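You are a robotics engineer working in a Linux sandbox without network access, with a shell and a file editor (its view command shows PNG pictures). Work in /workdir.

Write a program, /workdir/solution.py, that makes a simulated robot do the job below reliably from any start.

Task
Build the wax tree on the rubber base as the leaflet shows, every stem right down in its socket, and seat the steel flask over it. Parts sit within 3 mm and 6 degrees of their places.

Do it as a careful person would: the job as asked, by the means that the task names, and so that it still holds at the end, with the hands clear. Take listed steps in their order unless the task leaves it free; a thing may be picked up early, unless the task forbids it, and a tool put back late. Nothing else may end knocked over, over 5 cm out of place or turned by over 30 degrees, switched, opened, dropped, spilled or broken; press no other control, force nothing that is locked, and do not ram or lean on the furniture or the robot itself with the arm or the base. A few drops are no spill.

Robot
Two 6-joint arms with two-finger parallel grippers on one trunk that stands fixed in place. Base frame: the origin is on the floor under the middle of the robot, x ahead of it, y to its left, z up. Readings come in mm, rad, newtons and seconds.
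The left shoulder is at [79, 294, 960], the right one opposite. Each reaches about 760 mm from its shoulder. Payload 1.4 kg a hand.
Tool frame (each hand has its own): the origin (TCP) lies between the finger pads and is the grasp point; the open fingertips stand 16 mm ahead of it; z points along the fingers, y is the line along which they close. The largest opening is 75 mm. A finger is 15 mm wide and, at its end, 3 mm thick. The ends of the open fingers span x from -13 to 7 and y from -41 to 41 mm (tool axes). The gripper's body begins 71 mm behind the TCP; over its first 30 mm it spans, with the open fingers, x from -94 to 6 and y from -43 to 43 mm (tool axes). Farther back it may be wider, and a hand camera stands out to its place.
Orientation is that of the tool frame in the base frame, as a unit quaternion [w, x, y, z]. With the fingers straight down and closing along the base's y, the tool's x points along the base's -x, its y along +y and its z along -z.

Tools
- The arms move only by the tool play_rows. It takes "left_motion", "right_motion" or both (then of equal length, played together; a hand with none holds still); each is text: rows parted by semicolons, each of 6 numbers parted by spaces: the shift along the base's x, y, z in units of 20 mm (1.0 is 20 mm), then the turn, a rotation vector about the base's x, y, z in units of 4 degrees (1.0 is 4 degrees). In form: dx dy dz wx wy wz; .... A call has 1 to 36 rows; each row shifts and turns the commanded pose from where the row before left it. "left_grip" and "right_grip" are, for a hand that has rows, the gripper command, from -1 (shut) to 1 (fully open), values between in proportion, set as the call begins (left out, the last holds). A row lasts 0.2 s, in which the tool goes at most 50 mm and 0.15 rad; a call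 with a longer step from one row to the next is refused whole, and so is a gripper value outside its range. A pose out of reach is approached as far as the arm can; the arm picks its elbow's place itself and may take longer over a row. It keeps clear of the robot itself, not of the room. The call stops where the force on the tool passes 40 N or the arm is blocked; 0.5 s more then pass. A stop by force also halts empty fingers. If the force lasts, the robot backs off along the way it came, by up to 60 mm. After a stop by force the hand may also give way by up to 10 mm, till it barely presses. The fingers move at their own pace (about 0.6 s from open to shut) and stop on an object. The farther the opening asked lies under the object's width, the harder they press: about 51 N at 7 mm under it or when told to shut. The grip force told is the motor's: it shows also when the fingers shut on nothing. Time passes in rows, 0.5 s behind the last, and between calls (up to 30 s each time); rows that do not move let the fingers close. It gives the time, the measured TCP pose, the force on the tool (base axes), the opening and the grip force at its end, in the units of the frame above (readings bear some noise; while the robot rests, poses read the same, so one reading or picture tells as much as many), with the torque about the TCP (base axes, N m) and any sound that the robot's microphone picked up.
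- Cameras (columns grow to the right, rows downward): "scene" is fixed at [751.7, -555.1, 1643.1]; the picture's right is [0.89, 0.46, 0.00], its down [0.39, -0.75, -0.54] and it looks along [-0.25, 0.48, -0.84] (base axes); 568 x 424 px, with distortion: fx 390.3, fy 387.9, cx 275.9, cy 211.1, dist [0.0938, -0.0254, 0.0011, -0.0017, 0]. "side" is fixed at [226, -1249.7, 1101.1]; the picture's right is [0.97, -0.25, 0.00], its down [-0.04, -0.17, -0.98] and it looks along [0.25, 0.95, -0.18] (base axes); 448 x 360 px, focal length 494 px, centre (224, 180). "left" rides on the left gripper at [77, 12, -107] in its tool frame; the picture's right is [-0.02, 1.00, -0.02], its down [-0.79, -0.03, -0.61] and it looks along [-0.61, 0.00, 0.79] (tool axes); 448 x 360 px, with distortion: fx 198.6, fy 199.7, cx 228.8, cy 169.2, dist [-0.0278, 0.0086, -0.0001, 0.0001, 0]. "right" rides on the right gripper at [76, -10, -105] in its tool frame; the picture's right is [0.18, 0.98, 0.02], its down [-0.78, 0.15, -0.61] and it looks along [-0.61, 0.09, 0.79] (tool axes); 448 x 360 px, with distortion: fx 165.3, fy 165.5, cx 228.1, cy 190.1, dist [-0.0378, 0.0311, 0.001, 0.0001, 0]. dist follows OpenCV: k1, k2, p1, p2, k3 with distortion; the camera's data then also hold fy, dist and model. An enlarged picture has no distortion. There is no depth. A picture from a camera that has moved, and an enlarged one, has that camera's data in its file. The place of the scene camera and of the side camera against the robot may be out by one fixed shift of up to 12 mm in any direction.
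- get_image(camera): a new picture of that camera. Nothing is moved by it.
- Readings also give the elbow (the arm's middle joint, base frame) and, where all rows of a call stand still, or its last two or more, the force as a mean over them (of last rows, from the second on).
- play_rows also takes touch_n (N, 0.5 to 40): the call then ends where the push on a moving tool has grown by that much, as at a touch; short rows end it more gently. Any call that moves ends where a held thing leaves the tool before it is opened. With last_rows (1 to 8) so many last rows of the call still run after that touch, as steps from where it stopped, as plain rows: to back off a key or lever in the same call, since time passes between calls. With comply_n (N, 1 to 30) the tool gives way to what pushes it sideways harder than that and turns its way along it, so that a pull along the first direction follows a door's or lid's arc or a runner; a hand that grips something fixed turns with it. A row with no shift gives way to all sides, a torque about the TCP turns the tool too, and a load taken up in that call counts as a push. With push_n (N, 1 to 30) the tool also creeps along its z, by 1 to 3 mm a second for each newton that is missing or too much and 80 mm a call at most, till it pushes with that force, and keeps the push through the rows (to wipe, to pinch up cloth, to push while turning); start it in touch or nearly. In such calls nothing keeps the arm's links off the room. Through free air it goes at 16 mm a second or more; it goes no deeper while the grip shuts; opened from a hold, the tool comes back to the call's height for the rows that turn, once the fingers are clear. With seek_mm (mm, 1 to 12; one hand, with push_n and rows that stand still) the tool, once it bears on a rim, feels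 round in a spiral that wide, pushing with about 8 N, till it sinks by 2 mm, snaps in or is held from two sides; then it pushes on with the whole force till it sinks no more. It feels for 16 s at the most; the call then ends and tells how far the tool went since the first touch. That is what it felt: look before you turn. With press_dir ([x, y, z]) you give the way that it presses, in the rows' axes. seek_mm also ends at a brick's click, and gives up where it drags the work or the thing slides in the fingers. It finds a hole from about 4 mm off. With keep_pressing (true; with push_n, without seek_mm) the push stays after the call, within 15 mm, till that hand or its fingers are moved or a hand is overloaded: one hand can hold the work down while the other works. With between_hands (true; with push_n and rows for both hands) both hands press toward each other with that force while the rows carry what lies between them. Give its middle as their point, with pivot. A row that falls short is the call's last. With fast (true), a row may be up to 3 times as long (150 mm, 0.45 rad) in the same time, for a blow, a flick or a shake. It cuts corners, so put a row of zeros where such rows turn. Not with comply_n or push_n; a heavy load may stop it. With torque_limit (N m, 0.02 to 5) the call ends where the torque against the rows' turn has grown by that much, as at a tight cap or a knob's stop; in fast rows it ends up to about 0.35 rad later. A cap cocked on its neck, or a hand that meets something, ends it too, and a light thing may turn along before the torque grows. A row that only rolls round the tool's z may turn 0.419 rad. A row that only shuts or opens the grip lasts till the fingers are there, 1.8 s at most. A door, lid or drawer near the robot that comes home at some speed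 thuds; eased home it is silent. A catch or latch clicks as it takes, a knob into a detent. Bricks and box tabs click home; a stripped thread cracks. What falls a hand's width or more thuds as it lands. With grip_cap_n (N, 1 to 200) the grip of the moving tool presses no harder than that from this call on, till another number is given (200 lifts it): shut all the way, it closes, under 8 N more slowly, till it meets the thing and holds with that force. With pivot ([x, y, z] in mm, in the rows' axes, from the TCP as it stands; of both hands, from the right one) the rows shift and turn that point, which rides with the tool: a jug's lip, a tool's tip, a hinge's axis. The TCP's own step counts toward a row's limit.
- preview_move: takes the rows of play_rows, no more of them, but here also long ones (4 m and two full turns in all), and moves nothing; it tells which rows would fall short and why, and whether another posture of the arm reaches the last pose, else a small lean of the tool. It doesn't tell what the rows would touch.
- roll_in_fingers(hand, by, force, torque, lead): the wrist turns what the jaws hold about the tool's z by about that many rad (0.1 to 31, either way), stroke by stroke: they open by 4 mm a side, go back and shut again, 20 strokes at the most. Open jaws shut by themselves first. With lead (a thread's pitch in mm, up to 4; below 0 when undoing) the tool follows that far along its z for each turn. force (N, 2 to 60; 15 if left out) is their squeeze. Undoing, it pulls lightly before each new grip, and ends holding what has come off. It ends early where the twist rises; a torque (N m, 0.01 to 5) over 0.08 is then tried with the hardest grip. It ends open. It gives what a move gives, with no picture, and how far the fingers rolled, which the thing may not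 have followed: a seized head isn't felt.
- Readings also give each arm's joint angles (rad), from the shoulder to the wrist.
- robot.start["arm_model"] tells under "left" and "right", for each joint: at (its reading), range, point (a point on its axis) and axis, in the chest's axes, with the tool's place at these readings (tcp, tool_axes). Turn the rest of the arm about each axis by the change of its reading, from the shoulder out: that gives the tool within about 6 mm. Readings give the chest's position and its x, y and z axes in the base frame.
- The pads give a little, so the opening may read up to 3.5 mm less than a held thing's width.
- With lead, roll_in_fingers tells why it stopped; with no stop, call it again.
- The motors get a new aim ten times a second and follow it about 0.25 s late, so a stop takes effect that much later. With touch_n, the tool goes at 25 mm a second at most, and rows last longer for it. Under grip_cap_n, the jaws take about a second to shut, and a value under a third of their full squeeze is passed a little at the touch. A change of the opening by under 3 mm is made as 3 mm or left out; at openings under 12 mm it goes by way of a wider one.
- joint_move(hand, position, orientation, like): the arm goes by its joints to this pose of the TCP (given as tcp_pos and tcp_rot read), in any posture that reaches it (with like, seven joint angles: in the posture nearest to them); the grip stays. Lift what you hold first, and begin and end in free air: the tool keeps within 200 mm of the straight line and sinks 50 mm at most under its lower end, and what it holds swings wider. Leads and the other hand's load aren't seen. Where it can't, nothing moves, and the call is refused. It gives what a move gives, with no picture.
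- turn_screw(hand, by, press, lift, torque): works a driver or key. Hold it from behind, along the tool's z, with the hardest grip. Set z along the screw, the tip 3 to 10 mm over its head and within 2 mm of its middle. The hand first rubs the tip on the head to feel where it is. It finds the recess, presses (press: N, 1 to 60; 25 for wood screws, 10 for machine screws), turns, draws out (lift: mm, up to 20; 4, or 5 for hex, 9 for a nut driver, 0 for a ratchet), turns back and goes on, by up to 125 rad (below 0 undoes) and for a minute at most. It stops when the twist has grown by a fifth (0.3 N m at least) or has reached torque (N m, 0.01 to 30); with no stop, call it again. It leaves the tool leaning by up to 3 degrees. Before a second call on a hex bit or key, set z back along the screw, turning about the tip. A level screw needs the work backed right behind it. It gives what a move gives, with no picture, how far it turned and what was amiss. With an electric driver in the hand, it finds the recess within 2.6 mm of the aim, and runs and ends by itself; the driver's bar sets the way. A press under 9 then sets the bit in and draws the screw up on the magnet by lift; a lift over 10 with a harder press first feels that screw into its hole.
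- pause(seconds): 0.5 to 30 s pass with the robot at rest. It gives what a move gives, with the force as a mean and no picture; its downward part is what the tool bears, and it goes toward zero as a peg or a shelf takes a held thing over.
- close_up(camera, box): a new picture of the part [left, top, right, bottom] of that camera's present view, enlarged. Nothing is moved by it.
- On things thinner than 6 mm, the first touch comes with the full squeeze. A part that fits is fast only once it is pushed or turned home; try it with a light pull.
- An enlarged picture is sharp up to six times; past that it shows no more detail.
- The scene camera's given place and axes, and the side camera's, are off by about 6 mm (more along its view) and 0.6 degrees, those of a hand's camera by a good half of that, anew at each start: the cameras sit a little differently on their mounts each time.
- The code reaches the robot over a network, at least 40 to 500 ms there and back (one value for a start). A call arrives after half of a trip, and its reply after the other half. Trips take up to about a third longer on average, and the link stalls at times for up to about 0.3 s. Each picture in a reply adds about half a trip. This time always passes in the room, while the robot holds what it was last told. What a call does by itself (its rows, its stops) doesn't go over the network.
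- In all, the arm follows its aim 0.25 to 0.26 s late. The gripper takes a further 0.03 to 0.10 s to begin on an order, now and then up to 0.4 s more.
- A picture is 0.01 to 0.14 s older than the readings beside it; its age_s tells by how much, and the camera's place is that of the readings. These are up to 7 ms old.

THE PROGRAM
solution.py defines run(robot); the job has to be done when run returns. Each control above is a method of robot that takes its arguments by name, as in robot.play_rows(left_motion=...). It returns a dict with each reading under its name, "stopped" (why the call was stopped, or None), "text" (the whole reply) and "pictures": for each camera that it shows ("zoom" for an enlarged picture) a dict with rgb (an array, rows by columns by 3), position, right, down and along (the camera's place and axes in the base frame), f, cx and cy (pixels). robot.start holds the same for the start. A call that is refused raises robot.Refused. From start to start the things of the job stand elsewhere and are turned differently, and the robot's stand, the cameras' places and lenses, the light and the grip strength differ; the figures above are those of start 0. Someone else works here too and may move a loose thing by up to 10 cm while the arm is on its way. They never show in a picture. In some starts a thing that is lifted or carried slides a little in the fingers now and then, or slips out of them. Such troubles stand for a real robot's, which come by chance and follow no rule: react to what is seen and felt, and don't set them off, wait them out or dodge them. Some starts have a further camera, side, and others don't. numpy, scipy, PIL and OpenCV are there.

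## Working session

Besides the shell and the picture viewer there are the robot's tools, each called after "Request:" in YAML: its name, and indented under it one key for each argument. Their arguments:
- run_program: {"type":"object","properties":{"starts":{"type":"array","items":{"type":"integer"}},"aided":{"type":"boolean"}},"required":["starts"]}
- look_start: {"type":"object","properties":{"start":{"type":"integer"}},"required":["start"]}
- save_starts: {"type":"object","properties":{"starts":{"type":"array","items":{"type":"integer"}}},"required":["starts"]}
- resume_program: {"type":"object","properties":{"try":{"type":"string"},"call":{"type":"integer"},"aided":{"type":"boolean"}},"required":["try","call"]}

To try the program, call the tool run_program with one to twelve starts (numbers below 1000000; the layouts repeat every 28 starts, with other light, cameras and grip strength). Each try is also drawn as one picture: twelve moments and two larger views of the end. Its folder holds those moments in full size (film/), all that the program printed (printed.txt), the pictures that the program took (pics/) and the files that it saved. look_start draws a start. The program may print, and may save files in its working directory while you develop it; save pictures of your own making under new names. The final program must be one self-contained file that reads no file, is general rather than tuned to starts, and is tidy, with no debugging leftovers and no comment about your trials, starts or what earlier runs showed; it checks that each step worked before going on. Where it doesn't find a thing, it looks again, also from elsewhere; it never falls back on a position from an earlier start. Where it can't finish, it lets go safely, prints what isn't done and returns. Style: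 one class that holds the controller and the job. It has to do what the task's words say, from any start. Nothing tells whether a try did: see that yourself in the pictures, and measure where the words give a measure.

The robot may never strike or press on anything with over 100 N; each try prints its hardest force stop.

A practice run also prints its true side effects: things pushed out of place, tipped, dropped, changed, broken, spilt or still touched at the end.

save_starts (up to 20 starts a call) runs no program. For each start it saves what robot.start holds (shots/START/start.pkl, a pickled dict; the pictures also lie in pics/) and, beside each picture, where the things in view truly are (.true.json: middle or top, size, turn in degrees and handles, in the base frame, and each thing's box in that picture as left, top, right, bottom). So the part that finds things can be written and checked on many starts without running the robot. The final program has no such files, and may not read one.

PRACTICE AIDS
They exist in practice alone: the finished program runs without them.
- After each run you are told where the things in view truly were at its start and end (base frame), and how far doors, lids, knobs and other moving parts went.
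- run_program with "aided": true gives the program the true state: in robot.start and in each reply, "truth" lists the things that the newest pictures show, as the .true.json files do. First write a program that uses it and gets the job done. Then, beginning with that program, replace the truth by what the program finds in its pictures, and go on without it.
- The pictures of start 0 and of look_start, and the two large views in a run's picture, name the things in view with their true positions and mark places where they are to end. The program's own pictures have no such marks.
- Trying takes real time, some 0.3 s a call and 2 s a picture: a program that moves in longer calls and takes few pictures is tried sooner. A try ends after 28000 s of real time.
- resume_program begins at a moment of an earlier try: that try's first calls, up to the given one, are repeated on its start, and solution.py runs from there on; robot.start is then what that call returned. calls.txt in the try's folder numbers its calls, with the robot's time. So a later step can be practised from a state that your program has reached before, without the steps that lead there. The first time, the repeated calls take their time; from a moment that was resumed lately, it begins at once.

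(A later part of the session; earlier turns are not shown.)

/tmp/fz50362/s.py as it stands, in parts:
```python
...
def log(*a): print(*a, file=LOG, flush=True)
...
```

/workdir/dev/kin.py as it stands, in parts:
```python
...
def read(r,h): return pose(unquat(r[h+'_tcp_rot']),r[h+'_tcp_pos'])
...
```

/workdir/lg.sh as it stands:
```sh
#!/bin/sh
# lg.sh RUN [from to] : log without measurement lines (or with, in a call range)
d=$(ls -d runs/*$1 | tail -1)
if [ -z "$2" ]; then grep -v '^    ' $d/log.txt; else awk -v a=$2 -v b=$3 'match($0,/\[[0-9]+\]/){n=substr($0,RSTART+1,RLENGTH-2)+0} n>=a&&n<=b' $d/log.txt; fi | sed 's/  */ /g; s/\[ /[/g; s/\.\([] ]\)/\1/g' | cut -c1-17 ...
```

View /workdir/v/a.png

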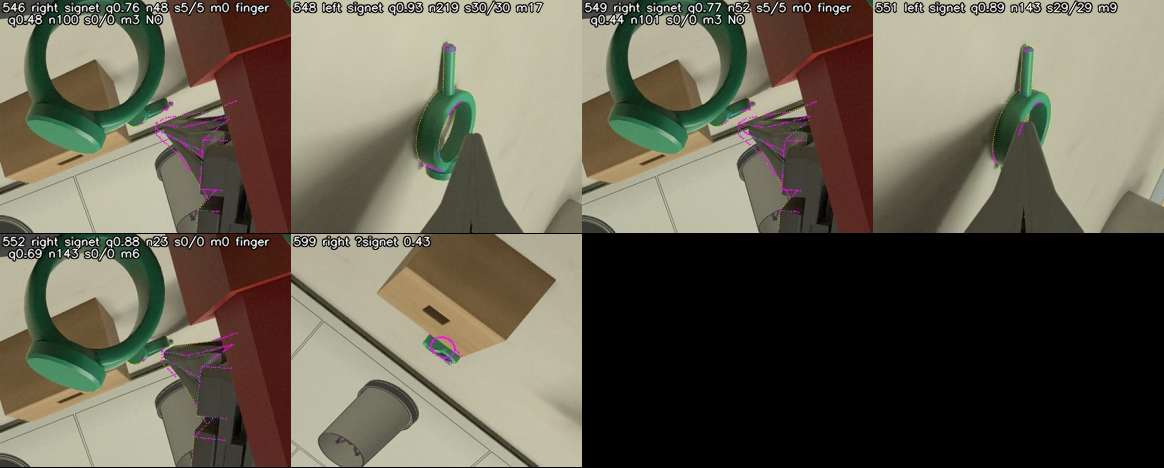

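```bash
cd /workdir && ./lg.sh 057_start152 535 720 | grep " dock\|drawn\|DRAW" | cut -c1-100 | head -24; python3 - <<'EOF'
import pickle,numpy as np,glob,re
st,tape=pickle.load(open('runs/057_start152/tape.pkl','rb'))
for n in range(544,556):
    name,k,r=tape[n-1]
    if name=='play_rows': print(n,len(k['left_motion'].split(';')),r['left_tcp_pos'],r['left_ft_force'],r['left_joint angles'])
print(st['arm_model']['left'].keys() if isinstance(st['arm_model']['left'],dict) else '')
D=[]
for f in glob.glob('runs/0[345]*/log.txt'):
    s=f.split('start')[1].split('/')[0]
    for m in re.finditer(r'(?:PICK|DRAW) signet ring \[ *(-?\d+)\. +(-?\d+)',open(f).read()): D.append((round(np.hypot(int(m[1])-79,abs(int(m[2]))-294)),s))
M={}
for d,s in D: M[s]=max(M.get(s,0),d)
print(len(M),sorted(((d,s) for s,d in M.items()),reverse=True)[:16])
EOF
./lg.sh 057_start131 345 366 | grep -v "^ \[" | cut -c1-130
```

```text
DRAW signet ring [788 116 747] left 0.0 [-1 -0.1 0 2.8 -3.1 17.7] pitch 28 [-72 19 0]
 dock [543] 0 [-0 -7.6 -37.2] [-0 2 -1] F [1 0 1]
 dock [546] 9 [-2.7 -5.5 -0.2] [0 -1 -0] F [-3 1 1]
 dock [549] 9 [0 -4.1 0.2] [1 -0 -0] F [-1 0 1]
 dock [552] 0 [3.6 -2.2 -5.6] [-0 0 -0] F [-2 -0 1]
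 drawn [6.5 4.1 -0.7] [3 -2 -1]
DRAW signet ring [789 116 748] left 0.0 [-1 -0.1 0 2.8 -3.1 17.7] pitch 28 [-65 37 0]
 dock [574] 0 [-3.4 -3.4 -34.4] [0 0 0] F [-2 0 1]
 dock [577] 9 [0.9 -6.2 -0 ] [0 0 -1] F [-4 1 1]
 dock [580] 9 [1.1 -2.9 -0.5] [0 0 -0] F [-5 2 0]
 dock [583] 0 [1.7 -3.2 -1.2] [0 0 -0] F [-4 2 1]
 drawn [-0.1 1.1 -0.7] [2 -1 -2]
DRAW signet ring [788 114 748] left 0.0 [1 0.1 -0.3 2.8 3.2 17.7] pitch 30 [-65 37 0]
 dock [627] 0 [-5.7 5.6 -35.6] [-0 -1 -0] F [-6 2 3]
 dock [630] 9 [-11.3 4 -3.4] [0 -1 -0] F [-4 1 1]
 dock [633] 9 [-5.9 1.6 -2 ] [-0 -0 0] F [-1 0 1]
 dock [636] 9 [-1.5 10.9 -2.7] [-13 0 -1] F [-0 0 1]
 dock [639] 9 [3.9 -9.9 -2.2] [12 0 1] F [-3 2 1]
 dock [642] 9 [-2.7 10.4 -4.5] [-14 0 -2] F [-4 1 3]
 dock [645] 9 [3.7 -9.9 -2.6] [14 -0 2] F [1 1 0]
DRAW signet ring [801 114 745] left 0.0 [-1 -0 0.2 2.6 -1.2 25.7] pitch 28 [-75 0 0]
 dock [664] 0 [-9.4 -0.4 -30.4] [0 -0 1] F [-4 -1 1]
 dock [667] 9 [1.8 -1.1 -2.5] [-0 0 0] F [-2 0 1]
 dock [670] 9 [1.6 -3.1 -0.3] [0 0 -0] F [-3 0 1]
544 19 [783.3, 95.4, 801.7] [-3.4, 0.9, 0.9] [0.278, 1.534, 0.0, 0.557, -0.124, 1.319, -1.487]
547 13 [786.3, 97.1, 802.8] [-1.2, 0.2, 1.1] [0.278, 1.566, 0.0, 0.487, -0.082, 1.332, -1.487]
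550 6 [787.3, 96.4, 794.9] [-2.2, -0.5, 0.9] [0.278, 1.611, 0.0, 0.426, -0.073, 1.33, -1.487]
553 27 [715.5, 120.9, 793.7] [3.4, -1.9, -1.1] [0.272, 1.187, 0.0, 1.344, -0.56, 1.335, -1.484]
554 11 [714.6, 120.3, 830.8] [3.5, -0.5, -2.1] [0.274, 1.086, 0.0, 1.382, -0.503, 1.337, -1.484]
dict_keys(['at', 'range', 'point', 'axis', 'slides', 'tcp', 'tool_axes'])
79 [(745, '152'), (735, '12'), (717, '47'), (669, '46'), (669, '130'), (667, '74'), (663, '18'), (652, '17'), (643, '58'), (642, '86'), (639, '37'), (638, '114'), (624, '32'), (624, '137'), (622, '53'), (619, '94')]
 fit [345] [-0.4 -0 -0.2] [0.6 5.7 0.7] F [1 -1 -2] lag [3.2 0.1 1.5]
 ck [345]
costs [17 16] [17 16]
PICK signet ring [579 133 743] right 3.0 [-0.7 0.2 0.6 -10 4.5 28.3] pitch 44
 turn 3.64 0 3.64 1.4
 dock [352] 0 [3.1 1.5 -36.1] [-0 0 0] F [1 0 1]
 dock [355] 9.0 [2.2 -0.2 1.1] [-0 0 0] F [-1 -1 2]
 dock [358] 0 [-0.3 0.3 0.3] [-0 -0 0] F [-1 -1 2]
[359] !! ["right joints allow a turn about the tool's z of: [2.094, -1.92]", 'stops so far: 1, the hardest at 40 N', 'stopped in r
TROUBLE [360] the right arm was stopped: stopped in row 1 (right hand): the force on the tool passed its limit at 40 N (the readin
 ck [360]
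costs [18 18] [18 18]
PICK signet ring [579 133 743] right 3.0 [-0.7 0.2 0.6 -10 4.5 28.3] pitch 44
 turn 2.56 23 3.49 1.4
```

```bash
cd /workdir && sed -n '/^def pressing/,/^def [a-z]/p; /^def leeway/,/^def [a-z]/p; /^def overreach/,/^def [a-z]/p' src/d_arm.py; grep -n "ends\b\|limits" src/d_arm.py | cut -c1-200 | head; grep -n "STIFF" src/d_arm.py | head -2; for r in 057_start114 057_start130 057_start137 057_start112; do ./lg.sh $r | grep "^DRAW\|drawn\|follow\|not where" | cut -c1-100; done
```

```text
def pressing(arm, T, point, force):
    """Where to aim so that a tool that is held up at T presses on a point with a force. A soft arm does not press the way it is aimed."""
    q = joints(arm, T)
    return tool_at(arm, q + force @ (adjoint(shift(-point) @ T) @ tool_motion(arm, q))[:3] / STIFFNESS)


def stretch(arm, q):
def leeway(arm, q):
    """How far (rad) a posture keeps from the joints' limits, from a stretched elbow and from a folded wrist."""
    return np.minimum(q - arm.limits[0] - [0, 0, 0.12, 0, 0.25, 0], arm.limits[1] - q - [0, 0, 0.3, 0, 0.25, 0]).min(-1)


def overreach(arm, q):
def overreach(arm, q):
    """How far (rad) the worst of some postures lies beyond the joints' limits."""
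    return np.maximum(arm.limits[0] - q, q - arm.limits[1]).max()


def bulk(arm, q, narrow, wide):
27:    """An arm's link lengths, joint limits and bulk, from the robot's own data."""
39:    arm.limits = arm.ends = np.sort(q + sign * (np.array(model["range"]).T - model["at"])[:, moving], axis=0)
40:    arm.ends[0, 2] = max(arm.ends[0, 2], 0.03)
104:    """The posture for one tool pose or for many. Out of reach, it lies outside the joints' limits."""
116:    """How far (rad) a posture keeps from the joints' limits, from a stretched elbow and from a folded wrist."""
117:    return np.minimum(q - arm.limits[0] - [0, 0, 0.12, 0, 0.25, 0], arm.limits[1] - q - [0, 0, 0.3, 0, 0.25, 0]).min(-1)
121:    """How far (rad) the worst of some postures lies beyond the joints' limits."""
122:    return np.maximum(arm.limits[0] - q, q - arm.limits[1]).max()
284:    return np.clip(np.r_[q[0], bend(arm, out, up, q[1:4].sum()), q[4:]], arm.limits[0] + 0.08, arm.limits[1] - 0.08)
331:    """The cells between the robot and the bench: its edge is the straight line along which the bare top ends most often."""
8:STIFFNESS = np.array([80, 80, 80, 10, 10, 10]) * 1000  # N mm for each rad that a joint is off its aim
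86:    return tool_at(arm, q + force @ (adjoint(shift(-point) @ T) @ tool_motion(arm, q))[:3] / STIFFNESS)
DRAW signet ring [683 90 745] left 0.0 [-0.7 -0.6 0.4 14.4 -6.9 10.7] pitch 42 [-65 37 0]
TROUBLE [504] the signet ring is not where it was
DRAW signet ring [702 184 745] left 0.0 [-0.8 0.1 0.6 8.9 -11.2 8.5] pitch 31 [-75 0 0]
 drawn [-2.2 1 -2.9] [2 1 -0]
TROUBLE [578] the signet ring is not where it was
TROUBLE [225] the signet ring is not where it was
DRAW signet ring [691 25 734] left 0.0 [-1 0.1 -0 3.5 11.7 7.8] pitch 35 [-65 37 0]
TROUBLE [507] the signet ring is not where it was
DRAW signet ring [677 21 734] left 0.0 [0.8 -0.1 -0.6 8.9 -11.2 8.5] pitch 40 [-65 37 0]
TROUBLE [542] the signet ring is not where it was
DRAW signet ring [673 22 734] left 0.0 [-0.9 0.4 0.1 9 11.3 8.6] pitch 34 [-72 19 0]
 drawn [2.7 -1.1 -1 ] [3 -0 -1]
DRAW signet ring [664 15 734] left 0.0 [0.8 0.1 -0.5 8.9 -11.1 8.5] pitch 39 [-65 37 0]
TROUBLE [1444] the base is not where it was
TROUBLE [297] the signet ring is not where it was
DRAW signet ring [649 39 736] left 0.0 [-0.1 -0.9 -0.4 14.4 -6.9 10.6] pitch 48 [-30 52 0]
 drawn [2 -1.2 2.9] [2 -1 -1]
TROUBLE [1055] the solitaire is not where it was
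DRAW signet ring [236 388 736] left 0.0 [-0.8 -0.6 0.1 4.6 -2.1 16.8] pitch 56 [75 0 0]
 drawn [1.7 0.1 1.3] [-2 0 1]
```

```bash
cd /workdir; ls; wc -l src/*.py; diff -r src src_057 && echo same; cat final.py; df -h /workdir | tail -1
```

```text
__pycache__
data
dev
final.py
fz.sh
lg.sh
mk.sh
pics
rs.sh
runs
shots
solution.py
src
src_030
src_034
src_035
src_037
src_038
src_042
src_049
src_050
src_057
start0
tr.sh
v
   152 src/a_geom.py
   186 src/b_kinds.py
   268 src/c_vision.py
   336 src/d_arm.py
   172 src/e_belief.py
   339 src/f_look.py
   155 src/g_move.py
   330 src/h_hand.py
   190 src/i_plan.py
   280 src/j_job.py
  2408 total
same
import glob,re,ast,collections,sys
text=''.join(open(f).read() for f in sorted(glob.glob('/workdir/src/[a-y]_*.py')))
text=''.join(l for l in text.splitlines(True) if not l.rstrip().endswith('# DEV'))
text=re.sub(r',\n\s+\)\n',')\n',text)
text=re.sub(r'\n+(# -{20,})',r'\n\n\n\1',text); text=re.sub(r'\n+(    # -{20,})',r'\n\n\1',text)
text=text.rstrip()+'\n'
out=sys.argv[1] if len(sys.argv)>1 else '/workdir/solution.py'
open(out,'w').write(text)
tree=ast.parse(text); words=collections.Counter(re.findall(r'[A-Za-z_]\w*',re.sub(r'""".*?"""|#[^\n]*','',text,flags=re.S)))
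import builtins,symtable
top=symtable.symtable(text,'s','exec'); defined={s.get_name() for s in top.get_symbols() if s.is_assigned() or s.is_imported() or s.is_namespace()}
def walk(t):
    for s in t.get_symbols():
        if s.is_global() and s.get_name() not in defined and not hasattr(builtins,s.get_name()): print('UNDEFINED',s.get_name(),t.get_name())
    for c in t.get_children(): walk(c)
walk(top)
print('unused globals',[n for n in defined if words[n]<2])
loads={n.attr for n in ast.walk(tree) if isinstance(n,ast.Attribute) and isinstance(n.ctx,ast.Load)}
stores={n.attr for n in ast.walk(tree) if isinstance(n,ast.Attribute) and isinstance(n.ctx,ast.Store)}|{k.arg for n in ast.walk(tree) if isinstance(n,ast.Call) and getattr(n.func,'id','')=='Record' for k in n.keywords if k.arg}
methods={f.name for c in tree.body if isinstance(c,ast.ClassDef) for f in c.body if isinstance(f,ast.FunctionDef)}
print('unused attrs',stores-loads,'unused methods',methods-loads)
print('self attrs undefined',{n.attr for n in ast.walk(tree) if isinstance(n,ast.Attribute) and getattr(n.value,'id','')=='self'}-stores-methods)
for f in ast.walk(tree):
    if isinstance(f,ast.FunctionDef):
        L={n.id for n in ast.walk(f) if isinstance(n,ast.Name) and isinstance(n.ctx,ast.Load)}|{n.target.id for n in ast.walk(f) if isinstance(n,ast.AugAssign) and isinstance(n.target,ast.Name) and 0}
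        S={n.id for n in ast.walk(f) if isinstance(n,ast.Name) and isinstance(n.ctx,ast.Store)}|{a.arg for a in f.args.args}
        if S-L-{'_','self'}: print('unused in',f.name,S-L-{'_','self'})
n=[len(l) for l in text.split('\n')]; print(len(n),'lines; over 120/130/140/160:',*[sum(k>m for k in n) for m in (120,130,140,160)])
/dev/vda        252G  8.2G   74G  11% /
```

```bash
cd /workdir; cat src/h_hand.py
```

```text
    # ------------------------------------------------------------ taking and letting go

    def travel(self, arm, q):
        path = self.route(arm, q, self.body(arm.other))
        if path is None:
            raise RuntimeError(f"no clear way for the {arm.name} arm")
        arm.free_trim = arm.trim
        self.follow(arm, path)

    def arrive(self, arm, poses, focus, watched, across):
        """Takes a hand to the first of the poses that it will work in, and posts the other hand to watch.

        watched lists parts and where they will be.
        """
        postures = joints(arm, np.array(poses))
        path = self.route(arm, postures[0])
        if path is None:
            raise RuntimeError(f"no clear way for the {arm.name} arm")
        scenery = self.scenery_round(focus) + self.arm_scenery(arm, postures[-1], 2.5) + [prop(thing.kind.shape, T) for thing, T in watched if thing is arm.load]
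        groups = [nearest_few(apply(T, thing.kind.studs), focus) for thing, T in watched]
        distance = max([190] + [3.2 * thing.kind.shape.radius for thing, _ in watched])
        body = bulk(arm, np.vstack([path[::3], postures]), 0, arm.width)
        self.take_post(arm.other, focus, across, distance, body, groups, scenery, apply(body.T @ arm.load.T, arm.load.kind.studs) if self.is_laden(arm) else ())
        self.travel(arm, postures[0])

    def observe(self, arm, thing, marks=(), strict=False):
        """Looks at a part with both hands' cameras, and at the parts that mark its seat.

        One of those has to show, and so has the part, unless it goes out of sight on its way
        into the seat. If strict, it has to show to the working hand unless something hides it.
        """
        before, sightings, proof = self.belief(), [], 0
        for look, seer in ((self.look, arm.camera), (self.watch, arm)):
            thing.proof = 0
            sightings.append(look(seer, [*marks, thing]))
            proof += thing.proof
        seen = np.any(sightings, axis=0)
        if strict and not sightings[0][-1] and self.shown(arm.camera, thing) > 0.7:
            seen[-1] = False
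        entering = marks and arm.load and self.misfit(thing, thing.bound_for).height < thing.bound_for.depth
        hidden = entering and not seen[-1] and all(self.shown(watcher.camera, thing) < 0.5 for watcher in self.arms)
        lacking = [thing] * (proof < 0 or not (seen[-1] or hidden)) + list(marks[-1:]) * (not seen[:-1].any())
        if lacking:
            self.return_to(before)
            self.doubted += lacking
            self.snags.append(self.world(arm.other.camera)[:3, 3])
            raise RuntimeError(f"the {lacking[0].kind.name} is not where it was")

    def make_up(self, arm, share):
        """Aims from now on so as to make up for a share of what the joints have missed."""
        arm.trim = np.clip(arm.trim + share * (arm.goal - arm.q), -arm.errors[0] - 0.13, -arm.errors[0] + 0.13)

    def come_again(self, arm, T, run_up):
        """Backs off and comes to T anew, so that the joints stop as they did the last time."""
        q = joints(arm, T)
        self.follow(arm, [*straight_path(arm, tool_at(arm, arm.goal), tool_at(arm, q + run_up), 4), *np.linspace(q + run_up, q, 8)])
        self.note_arrival(arm, q + run_up)  # DEV

    def back_out(self, arm):
        """Leaves a tight place by the way that was noted for it."""
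        way, arm.way_out = arm.way_out, None
        if way is not None:
            self.slide(arm, shift(way) @ tool_at(arm, arm.goal), 3 + np.linalg.norm(way) / 40)

    def dock(self, arm, thing, grip):
        """Brings open fingers round a part. Gives how far they are off the grip, between the pads."""
        def off_by(height, strict=False):
            self.unsettle(thing, 0.5)
            self.observe(arm, thing, strict=strict)
            miss = difference(shift(height * Z) @ self.world(thing) @ grip.T @ shift(10 * Z), arm.T @ shift(10 * Z))
            log(f"  dock [{self.robot.n}]", height, miss[:3].round(1), (miss[3:] / DEG).round(), "F", arm.force.round())  # DEV
            return miss

        tolerance = np.r_[np.array([1.3, 1.8, 1.3]) * max(thing.kind.catch, 1 if grip.width else 1.6), np.full(3, 0.1 if grip.rough else 0.06)]
        self.snags.append(self.world(arm.camera)[:3, 3])
        miss = off_by(0, self.failures < 4) + STANDOFF * np.eye(6)[2]
        if np.any(np.abs(miss) > [20, 20, 20, 0.35, 0.35, 0.35]) or not self.has_room(arm, thing, self.world(thing) @ grip.T, grip.width, grip.opening):
            raise RuntimeError(f"the {thing.kind.name} lies otherwise than it seemed")
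        hover, back = grip.hover, Z if grip.hover else -arm.T[:3, 2]
        run_up, unloaded = run_up_for(arm, self.world(thing) @ grip.T, 12 * back), arm.force
        arm.way_out = STANDOFF * back
        self.make_up(arm, 1)
        trim, up, short = arm.trim, np.r_[arm.T[2, :3], 0, 0, 0], 0
        for attempt in range(10):
            self.come_again(arm, shift(hover * Z) @ self.world(thing) @ grip.T, run_up)
            miss, push = off_by(hover), (arm.force - unloaded) @ back
            if np.all(np.abs(miss - up * np.clip(up @ miss, -hover / 4, hover / 4)) < tolerance * (1 + 0.12 * attempt + (push > 6))):
                if hover:
                    self.slide(arm, shift(-(hover + grip.press + short + up @ miss) * Z) @ tool_at(arm, arm.goal), 2)
                    miss = off_by(0)
                    short = np.clip(up @ miss, 0, 3)
                if not hover or np.all(np.abs(miss - up * np.clip(up @ miss, -grip.press, 0)) < tolerance * [2, 1.6, 2 + grip.press * (0.25 + 0.1 * attempt), 2, 2, 2]):
                    self.snags.pop()
                    return miss
                if up @ miss > 7:
                    break
            elif push > 8 or np.linalg.norm(arm.motion[:3, :6] @ (arm.trim - trim)) > 18:
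                break
            else:
                self.make_up(arm, 0.7)
        raise RuntimeError(f"the {arm.name} hand does not get round the {thing.kind.name}")

    def shut(self, arm, squeeze):
        self.follow(arm, 4 * [arm.goal], **{f"{arm.name}_grip": -1.0, "grip_cap_n": squeeze})

    def grasp(self, arm, thing, grip):
        """Shuts a hand that stands off a part on it. A hub is brittle, so a second hand shuts on it more gently."""
        miss, arm.grip, arm.tries = self.dock(arm, thing, grip), grip, 0
        self.shut(arm, thing.kind.squeeze * (0.4 if thing.kind is HUB and thing is arm.other.load else 1))
        log("  closed", arm.width, self.reply[f"{arm.name}_gripper_force"])  # DEV
        if not 0.35 * grip.width < arm.width < grip.width + (7 if grip.rough or thing.kind in BULKY else 0.5):
            self.doubted.append(thing)
            self.release(arm)
            raise RuntimeError(f"the {arm.name} hand did not get hold of the {thing.kind.name}")
        free = np.array([1, 0, 1, 0, 1, 0])  # the pads leave these as they were
        T = inverse(nudge(grip.T @ shift(10 * Z), miss * free) @ shift(-10 * Z))
        J = adjoint(inverse(T)) @ (free[:, None] * self.relation(arm, thing)[1])
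        self.assume(thing, arm, T, J @ self.doubt @ J.T + spread(0.3, grip.rough * np.array([4, 10, 4])))
        arm.load, thing.seat, thing.seated, thing.handled = thing, None, False, True
        self.unsettle(thing, 3)

    def approach(self, arm, thing, grip, lift):
        """Brings a hand to where it stands off a part, and the other hand to watch."""
        T = self.world(thing) @ grip.T
        log("PICK" if grip.width else "DRAW", thing.kind.name, self.middle(thing).round(), arm.name, round(grip.width, 1), inverse(grip.T)[:3, 2:].T.ravel().round(1), "pitch", round(np.arcsin(min(-T[2, 2], 1)) / DEG), *[lift.round()] * (not grip.width))  # DEV
        self.set_opening(arm, grip.width + grip.opening)
        sight = T[:3, :3] @ unit(arm.mount[:3, 3])
        self.arrive(arm, [T @ shift(-STANDOFF * Z), shift(lift) @ T, T], apply(T, 10 * Z), [(thing, self.world(thing))], skew(sight))
        if thing.parent is self.bench and thing.kind not in BULKY:
            self.check_turn(thing)

    def draw(self, thing, arm, hook, pull):
        """Moves a ring with the fingertips, and looks where it has got to."""
        self.approach(arm, thing, hook, pull)
        thing.handled |= not thing.rest.holder
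        self.dock(arm, thing, hook)
        self.slide(arm, shift(pull) @ tool_at(arm, arm.goal), 3)
        log("  drawn", (arm.T[:3, 3] - tool_at(arm, arm.goal)[:3, 3]).round(1), arm.force.round())  # DEV
        self.back_out(arm)
        before = thing.T
        self.lose(thing)
        self.search(thing.kind)
        thing.checked = thing.found and np.dot(gap(before, thing.T), (1, 50)) > 15
        if not thing.checked:
            raise RuntimeError(f"the {thing.kind.name} did not follow the fingers")

    def is_stuck(self, arm):
        """Whether the rack has come up with a ring: then the hand feels its weight, and the stem does not show."""
        if self.robot.pause(seconds=1)[f"{arm.name}_ft_force"][2] > -1.8:
            return False
        stem = apply(self.world(arm.load), arm.load.kind.tip + np.outer((1, 4, 7), Z))
        self.take_post(arm.other, stem[0], [X, Y], 170, None, 2 * [stem], self.scenery_round(stem[0]) + self.arm_scenery(arm, arm.q, 2.5))
        arm.load.proof = 0
        self.look(arm.other.camera, [arm.load])
        log("STUCK?", arm.load.proof)  # DEV
        return arm.load.proof < 1

    def pick(self, arm, thing, grip):
        lift, in_rack = self.lift_for(thing), self.is_in_rack(thing)
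        self.approach(arm, thing, grip, lift)
        self.grasp(arm, thing, grip)
        start, arm.way_out = tool_at(arm, arm.goal), lift
        self.back_out(arm)
        if in_rack and self.is_stuck(arm):
            self.slide(arm, start, 2)
            self.lose(thing)
            self.release(arm)
            raise RuntimeError(f"the {thing.kind.name} stuck in the rack")
        if self.is_laden(arm):
            self.make_up(arm, 0.8)
            self.follow(arm, 3 * [arm.goal])
        self.observe(arm, thing)
        self.make_up(arm, 0.8)
        log("  in hand", (difference(grip.T, inverse(thing.T)) * [1, 1, 1, 57, 57, 57]).round(1))  # DEV

    def hand_over(self, giver, offer, grip):
        taker, thing = giver.other, giver.load
        log("PASS", *self.note, grip.width, inverse(grip.T)[:3, 2:].T.ravel().round(1))  # DEV
        self.set_opening(taker, grip.width + grip.opening)
        self.arrive(giver, [tool_at(giver, offer)], apply(tool_at(giver, offer), 10 * Z), [], Z)
        self.observe(giver, thing)
        self.travel(taker, joints(taker, self.world(thing) @ grip.T @ shift(-STANDOFF * Z)))
        self.grasp(taker, thing, grip)
        taker.way_out = None
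        self.release(giver)
        if thing.kind is HUB:
            self.shut(taker, HUB.squeeze)
        self.observe(taker, thing)
        log("  in hand", (difference(grip.T, inverse(thing.T)) * [1, 1, 1, 57, 57, 57]).round(1))  # DEV

    def release(self, arm):
        """Opens a hand and draws it back."""
        self.relax(arm)
        self.follow(arm, [arm.goal])
        arm.load, arm.way_out = None, -STANDOFF * arm.T[:3, 2]
        self.set_opening(arm, arm.width + min(arm.grip.opening, OPEN_TO_LEAVE))
        self.back_out(arm)

    def set_down(self, arm, seat, twin):
        """Lays what a hand holds on the bench."""
        thing, T = arm.load, self.bench.T @ seat.T @ twin
        log("SET", thing.kind.name, T[:3, 3], arm.name)  # DEV
        self.arrive(arm, [shift(height * Z) @ T @ inverse(thing.T) for height in (25, 0)], T[:3, 3], [(thing, T)], Z)
        self.observe(arm, thing)
        for camera in (arm.camera, arm.other.camera):
            self.get_bearings(camera, 2)
        self.make_up(arm, 1)
        arm.way_out = 30 * Z
        self.slide(arm, shift(-3 * Z) @ T @ inverse(thing.T), 2.5)
        self.assume(thing, self.bench, seat.T, seat.rest.doubt / 9)
        thing.rest, thing.seat, thing.seated = seat.rest, seat, thing is self.base
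        self.release(arm)
        self.observe(arm, thing)

    def put_aside(self, arm):
        """Lets what a hand holds go just over a free place of the bench, however it may come to lie."""
        thing, body = arm.load, self.body(arm)
        low = min(self.surface(thing)[:, 2].min(), hand_studs(body)[..., 2].min() - 3) - self.bench.T[2, 3]
        middle = self.middle(thing) * [1, 1, 0]
        poses = np.array([shift(spot + (2 - low) * Z) @ turn(yaw * Z) @ shift(-middle) @ arm.T
                          for spot in self.free_spots(thing, 8) for yaw in np.arange(0, 360, 15) * DEG])
        costs = self.grip_costs(arm, poses, arm.width, 0, 25 * Z, OPEN_TO_LEAVE, self.obstacles())
        log("ASIDE", thing.kind.name, costs.min())  # DEV
        if costs.min() == np.inf:
            self.go_home(arm)
            raise RuntimeError(f"no place to put the {thing.kind.name}")
        T = poses[self.vary(costs).argmin()]
        self.arrive(arm, [shift(25 * Z) @ T, T], T[:3, 3], [], Z)
        self.slide(arm, T, 3)
        self.lose(thing)
        self.release(arm)

    # ------------------------------------------------------------ fitting

    def misfit(self, thing, seat):
        """How far a part's tip is beside and above its place in a seat, and by how much the part leans and is twisted."""
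        tip = shift(thing.kind.tip)
        miss = min((difference(self.world(seat.parent) @ seat.T @ twin @ tip, self.world(thing) @ tip) for twin in thing.kind.twins),
                   key=lambda miss: miss[3:] @ miss[3:])
        return Record(aside=np.hypot(*miss[:2]), height=miss[2], lean=np.hypot(*miss[3:5]), twist=abs(miss[5]),
                      all=miss,  # DEV
                      )

    def sits_well(self, thing, grace=0):
        """Whether a part is right down in its seat and not twisted by more than a few degrees."""
        miss = self.misfit(thing, thing.seat)
        return miss.aside < (5 if thing.kind is FLASK else 2.8) and miss.height < 2.5 and (thing.kind is FLASK or miss.twist < (3 + max(thing.refits, grace)) * DEG)

    def check_fit(self, arm, thing, seat, touched):
        hubs = [hub for hub in self.things if hub.kind is HUB and hub.seated]
        self.unsettle(thing, touched)
        self.unsettle(seat.parent, touched)
        self.observe(arm, thing, (hubs or [self.base]) * (thing.kind is HUB) + [seat.parent])
        self.note_fit(arm, thing, seat)  # DEV
        return self.misfit(thing, seat)

    def insert(self, arm, seat, twin):
        """Brings what a hand holds over a seat and down into it. Lets go only once it is seen to be in."""
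        thing, kind = arm.load, arm.load.kind
        log("INSERT", kind.name, arm.name, (self.world(seat.parent) @ seat.T)[:3, 2])  # DEV

        def tool(height):
            return self.world(seat.parent) @ seat.T @ twin @ shift(height * Z) @ inverse(thing.T)

        mouth = tool(seat.depth) @ thing.T
        focus, axis = apply(mouth, kind.tip), mouth[:3, 2]
        across = unit(np.cross(axis, (tool(seat.depth) @ arm.mount)[:3, 3] - focus))
        watched = [(thing, tool(height) @ thing.T) for height in {seat.depth, seat.clear}] + [(seat.parent, self.world(seat.parent))]
        self.arrive(arm, [tool(seat.clear + 22), tool(0), tool(seat.depth)], focus, watched, across)
        self.check_fit(arm, thing, seat, 0.5)
        self.make_up(arm, 1)
        if not self.line_up(arm, seat, tool):
            self.base.checked, arm.tries = False, arm.tries + 1
            raise RuntimeError(f"the {kind.name} does not go in")
        self.attach(thing, seat.parent)
        thing.seat, thing.checked = seat, False
        self.release(arm)
        self.check_fit(arm, thing, seat, 2)
        thing.seated = self.sits_well(thing)
        if not thing.seated:
            thing.refits += 1
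            raise RuntimeError(f"the {kind.name} sits badly")

    def line_up(self, arm, seat, tool):
        """Comes to a seat's mouth again and again till the part is right over it, then pushes it home. Tells whether it went in."""
        thing, place, axis = arm.load, self.world(seat), self.world(seat)[:3, 2]
        height, run_up, held_off = seat.clear + 2, run_up_for(arm, tool(seat.depth), 12 * axis), 0
        for attempt in range(18):
            arm.way_out = (seat.clear + 22 - height) * axis
            self.come_again(arm, tool(height), run_up)
            miss = self.check_fit(arm, thing, seat, 0.2)
            held_off = (held_off + 1) * (miss.height > height + 4)
            if thing.kind in TIERS and gap(place, self.world(seat))[0] > 5.5:  # the hand shoves the tree, so this grip will not do
                arm.tries += 1
                break
            if held_off > 2 or not self.has_room(arm, thing, tool(0), arm.width, 0, slack=2.5):
                break
            if height > seat.depth + 2 and miss.aside < 4:
                height = max(height - 28, seat.depth + 2)
            elif miss.aside < thing.kind.catch * (0.8 + 0.03 * attempt) and miss.lean < 3 * DEG and not held_off:
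                if self.push_home(arm, seat, tool):
                    return True
                continue
            self.make_up(arm, 0.6)
        return False

    def push_home(self, arm, seat, tool):
        """Pushes a part that hovers over its seat down, circling where it catches. Draws it out again if that fails or the seat gives way."""
        thing, place = arm.load, self.world(seat)
        axis, miss, stuck, stalls = place[:3, 2], self.misfit(thing, seat), False, 0
        aim = seat.depth - 5.5
        T = shift((aim - miss.height) * axis) @ tool_at(arm, arm.goal)
        while stalls < 3 and max(miss.aside, gap(place, self.world(seat))[0] - 1) < 1.5 + thing.kind.catch:
            arm.way_out = (seat.clear + 22 - aim) * axis
            self.slide(arm, T, 1.8 if aim > seat.depth - 12 else 3)
            if stuck:
                self.wiggle(arm, self.world(thing), 1.5 + 0.7 * stalls, (1 if thing.kind in TIERS else 4 + 1.5 * stalls) * DEG)
            before, miss = miss, self.check_fit(arm, thing, seat, 1 + stuck)
            if aim < 0 and miss.height < 1.5 + 0.4 * stalls:
                return True
            stuck = miss.height > max(aim + 2.5, 1.5)
            stalls += stuck and miss.height > before.height - 1.5
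            aim = max(miss.height - (3.5 + stalls if stuck else 5 if miss.height > seat.depth - 4.5 else 20), -2 - stalls)
            T = tool(aim)
            if thing.kind is SPRUE:  # the bare base may slide, and only a straight push gets past its rubber lip
                T = pressing(arm, tool(miss.height - 2), self.world(thing)[:3, 3], -(1.2 + stalls) * axis) if stuck else T
                place = self.world(seat)
        self.slide(arm, tool(seat.depth + 5), 3)
        return False
```

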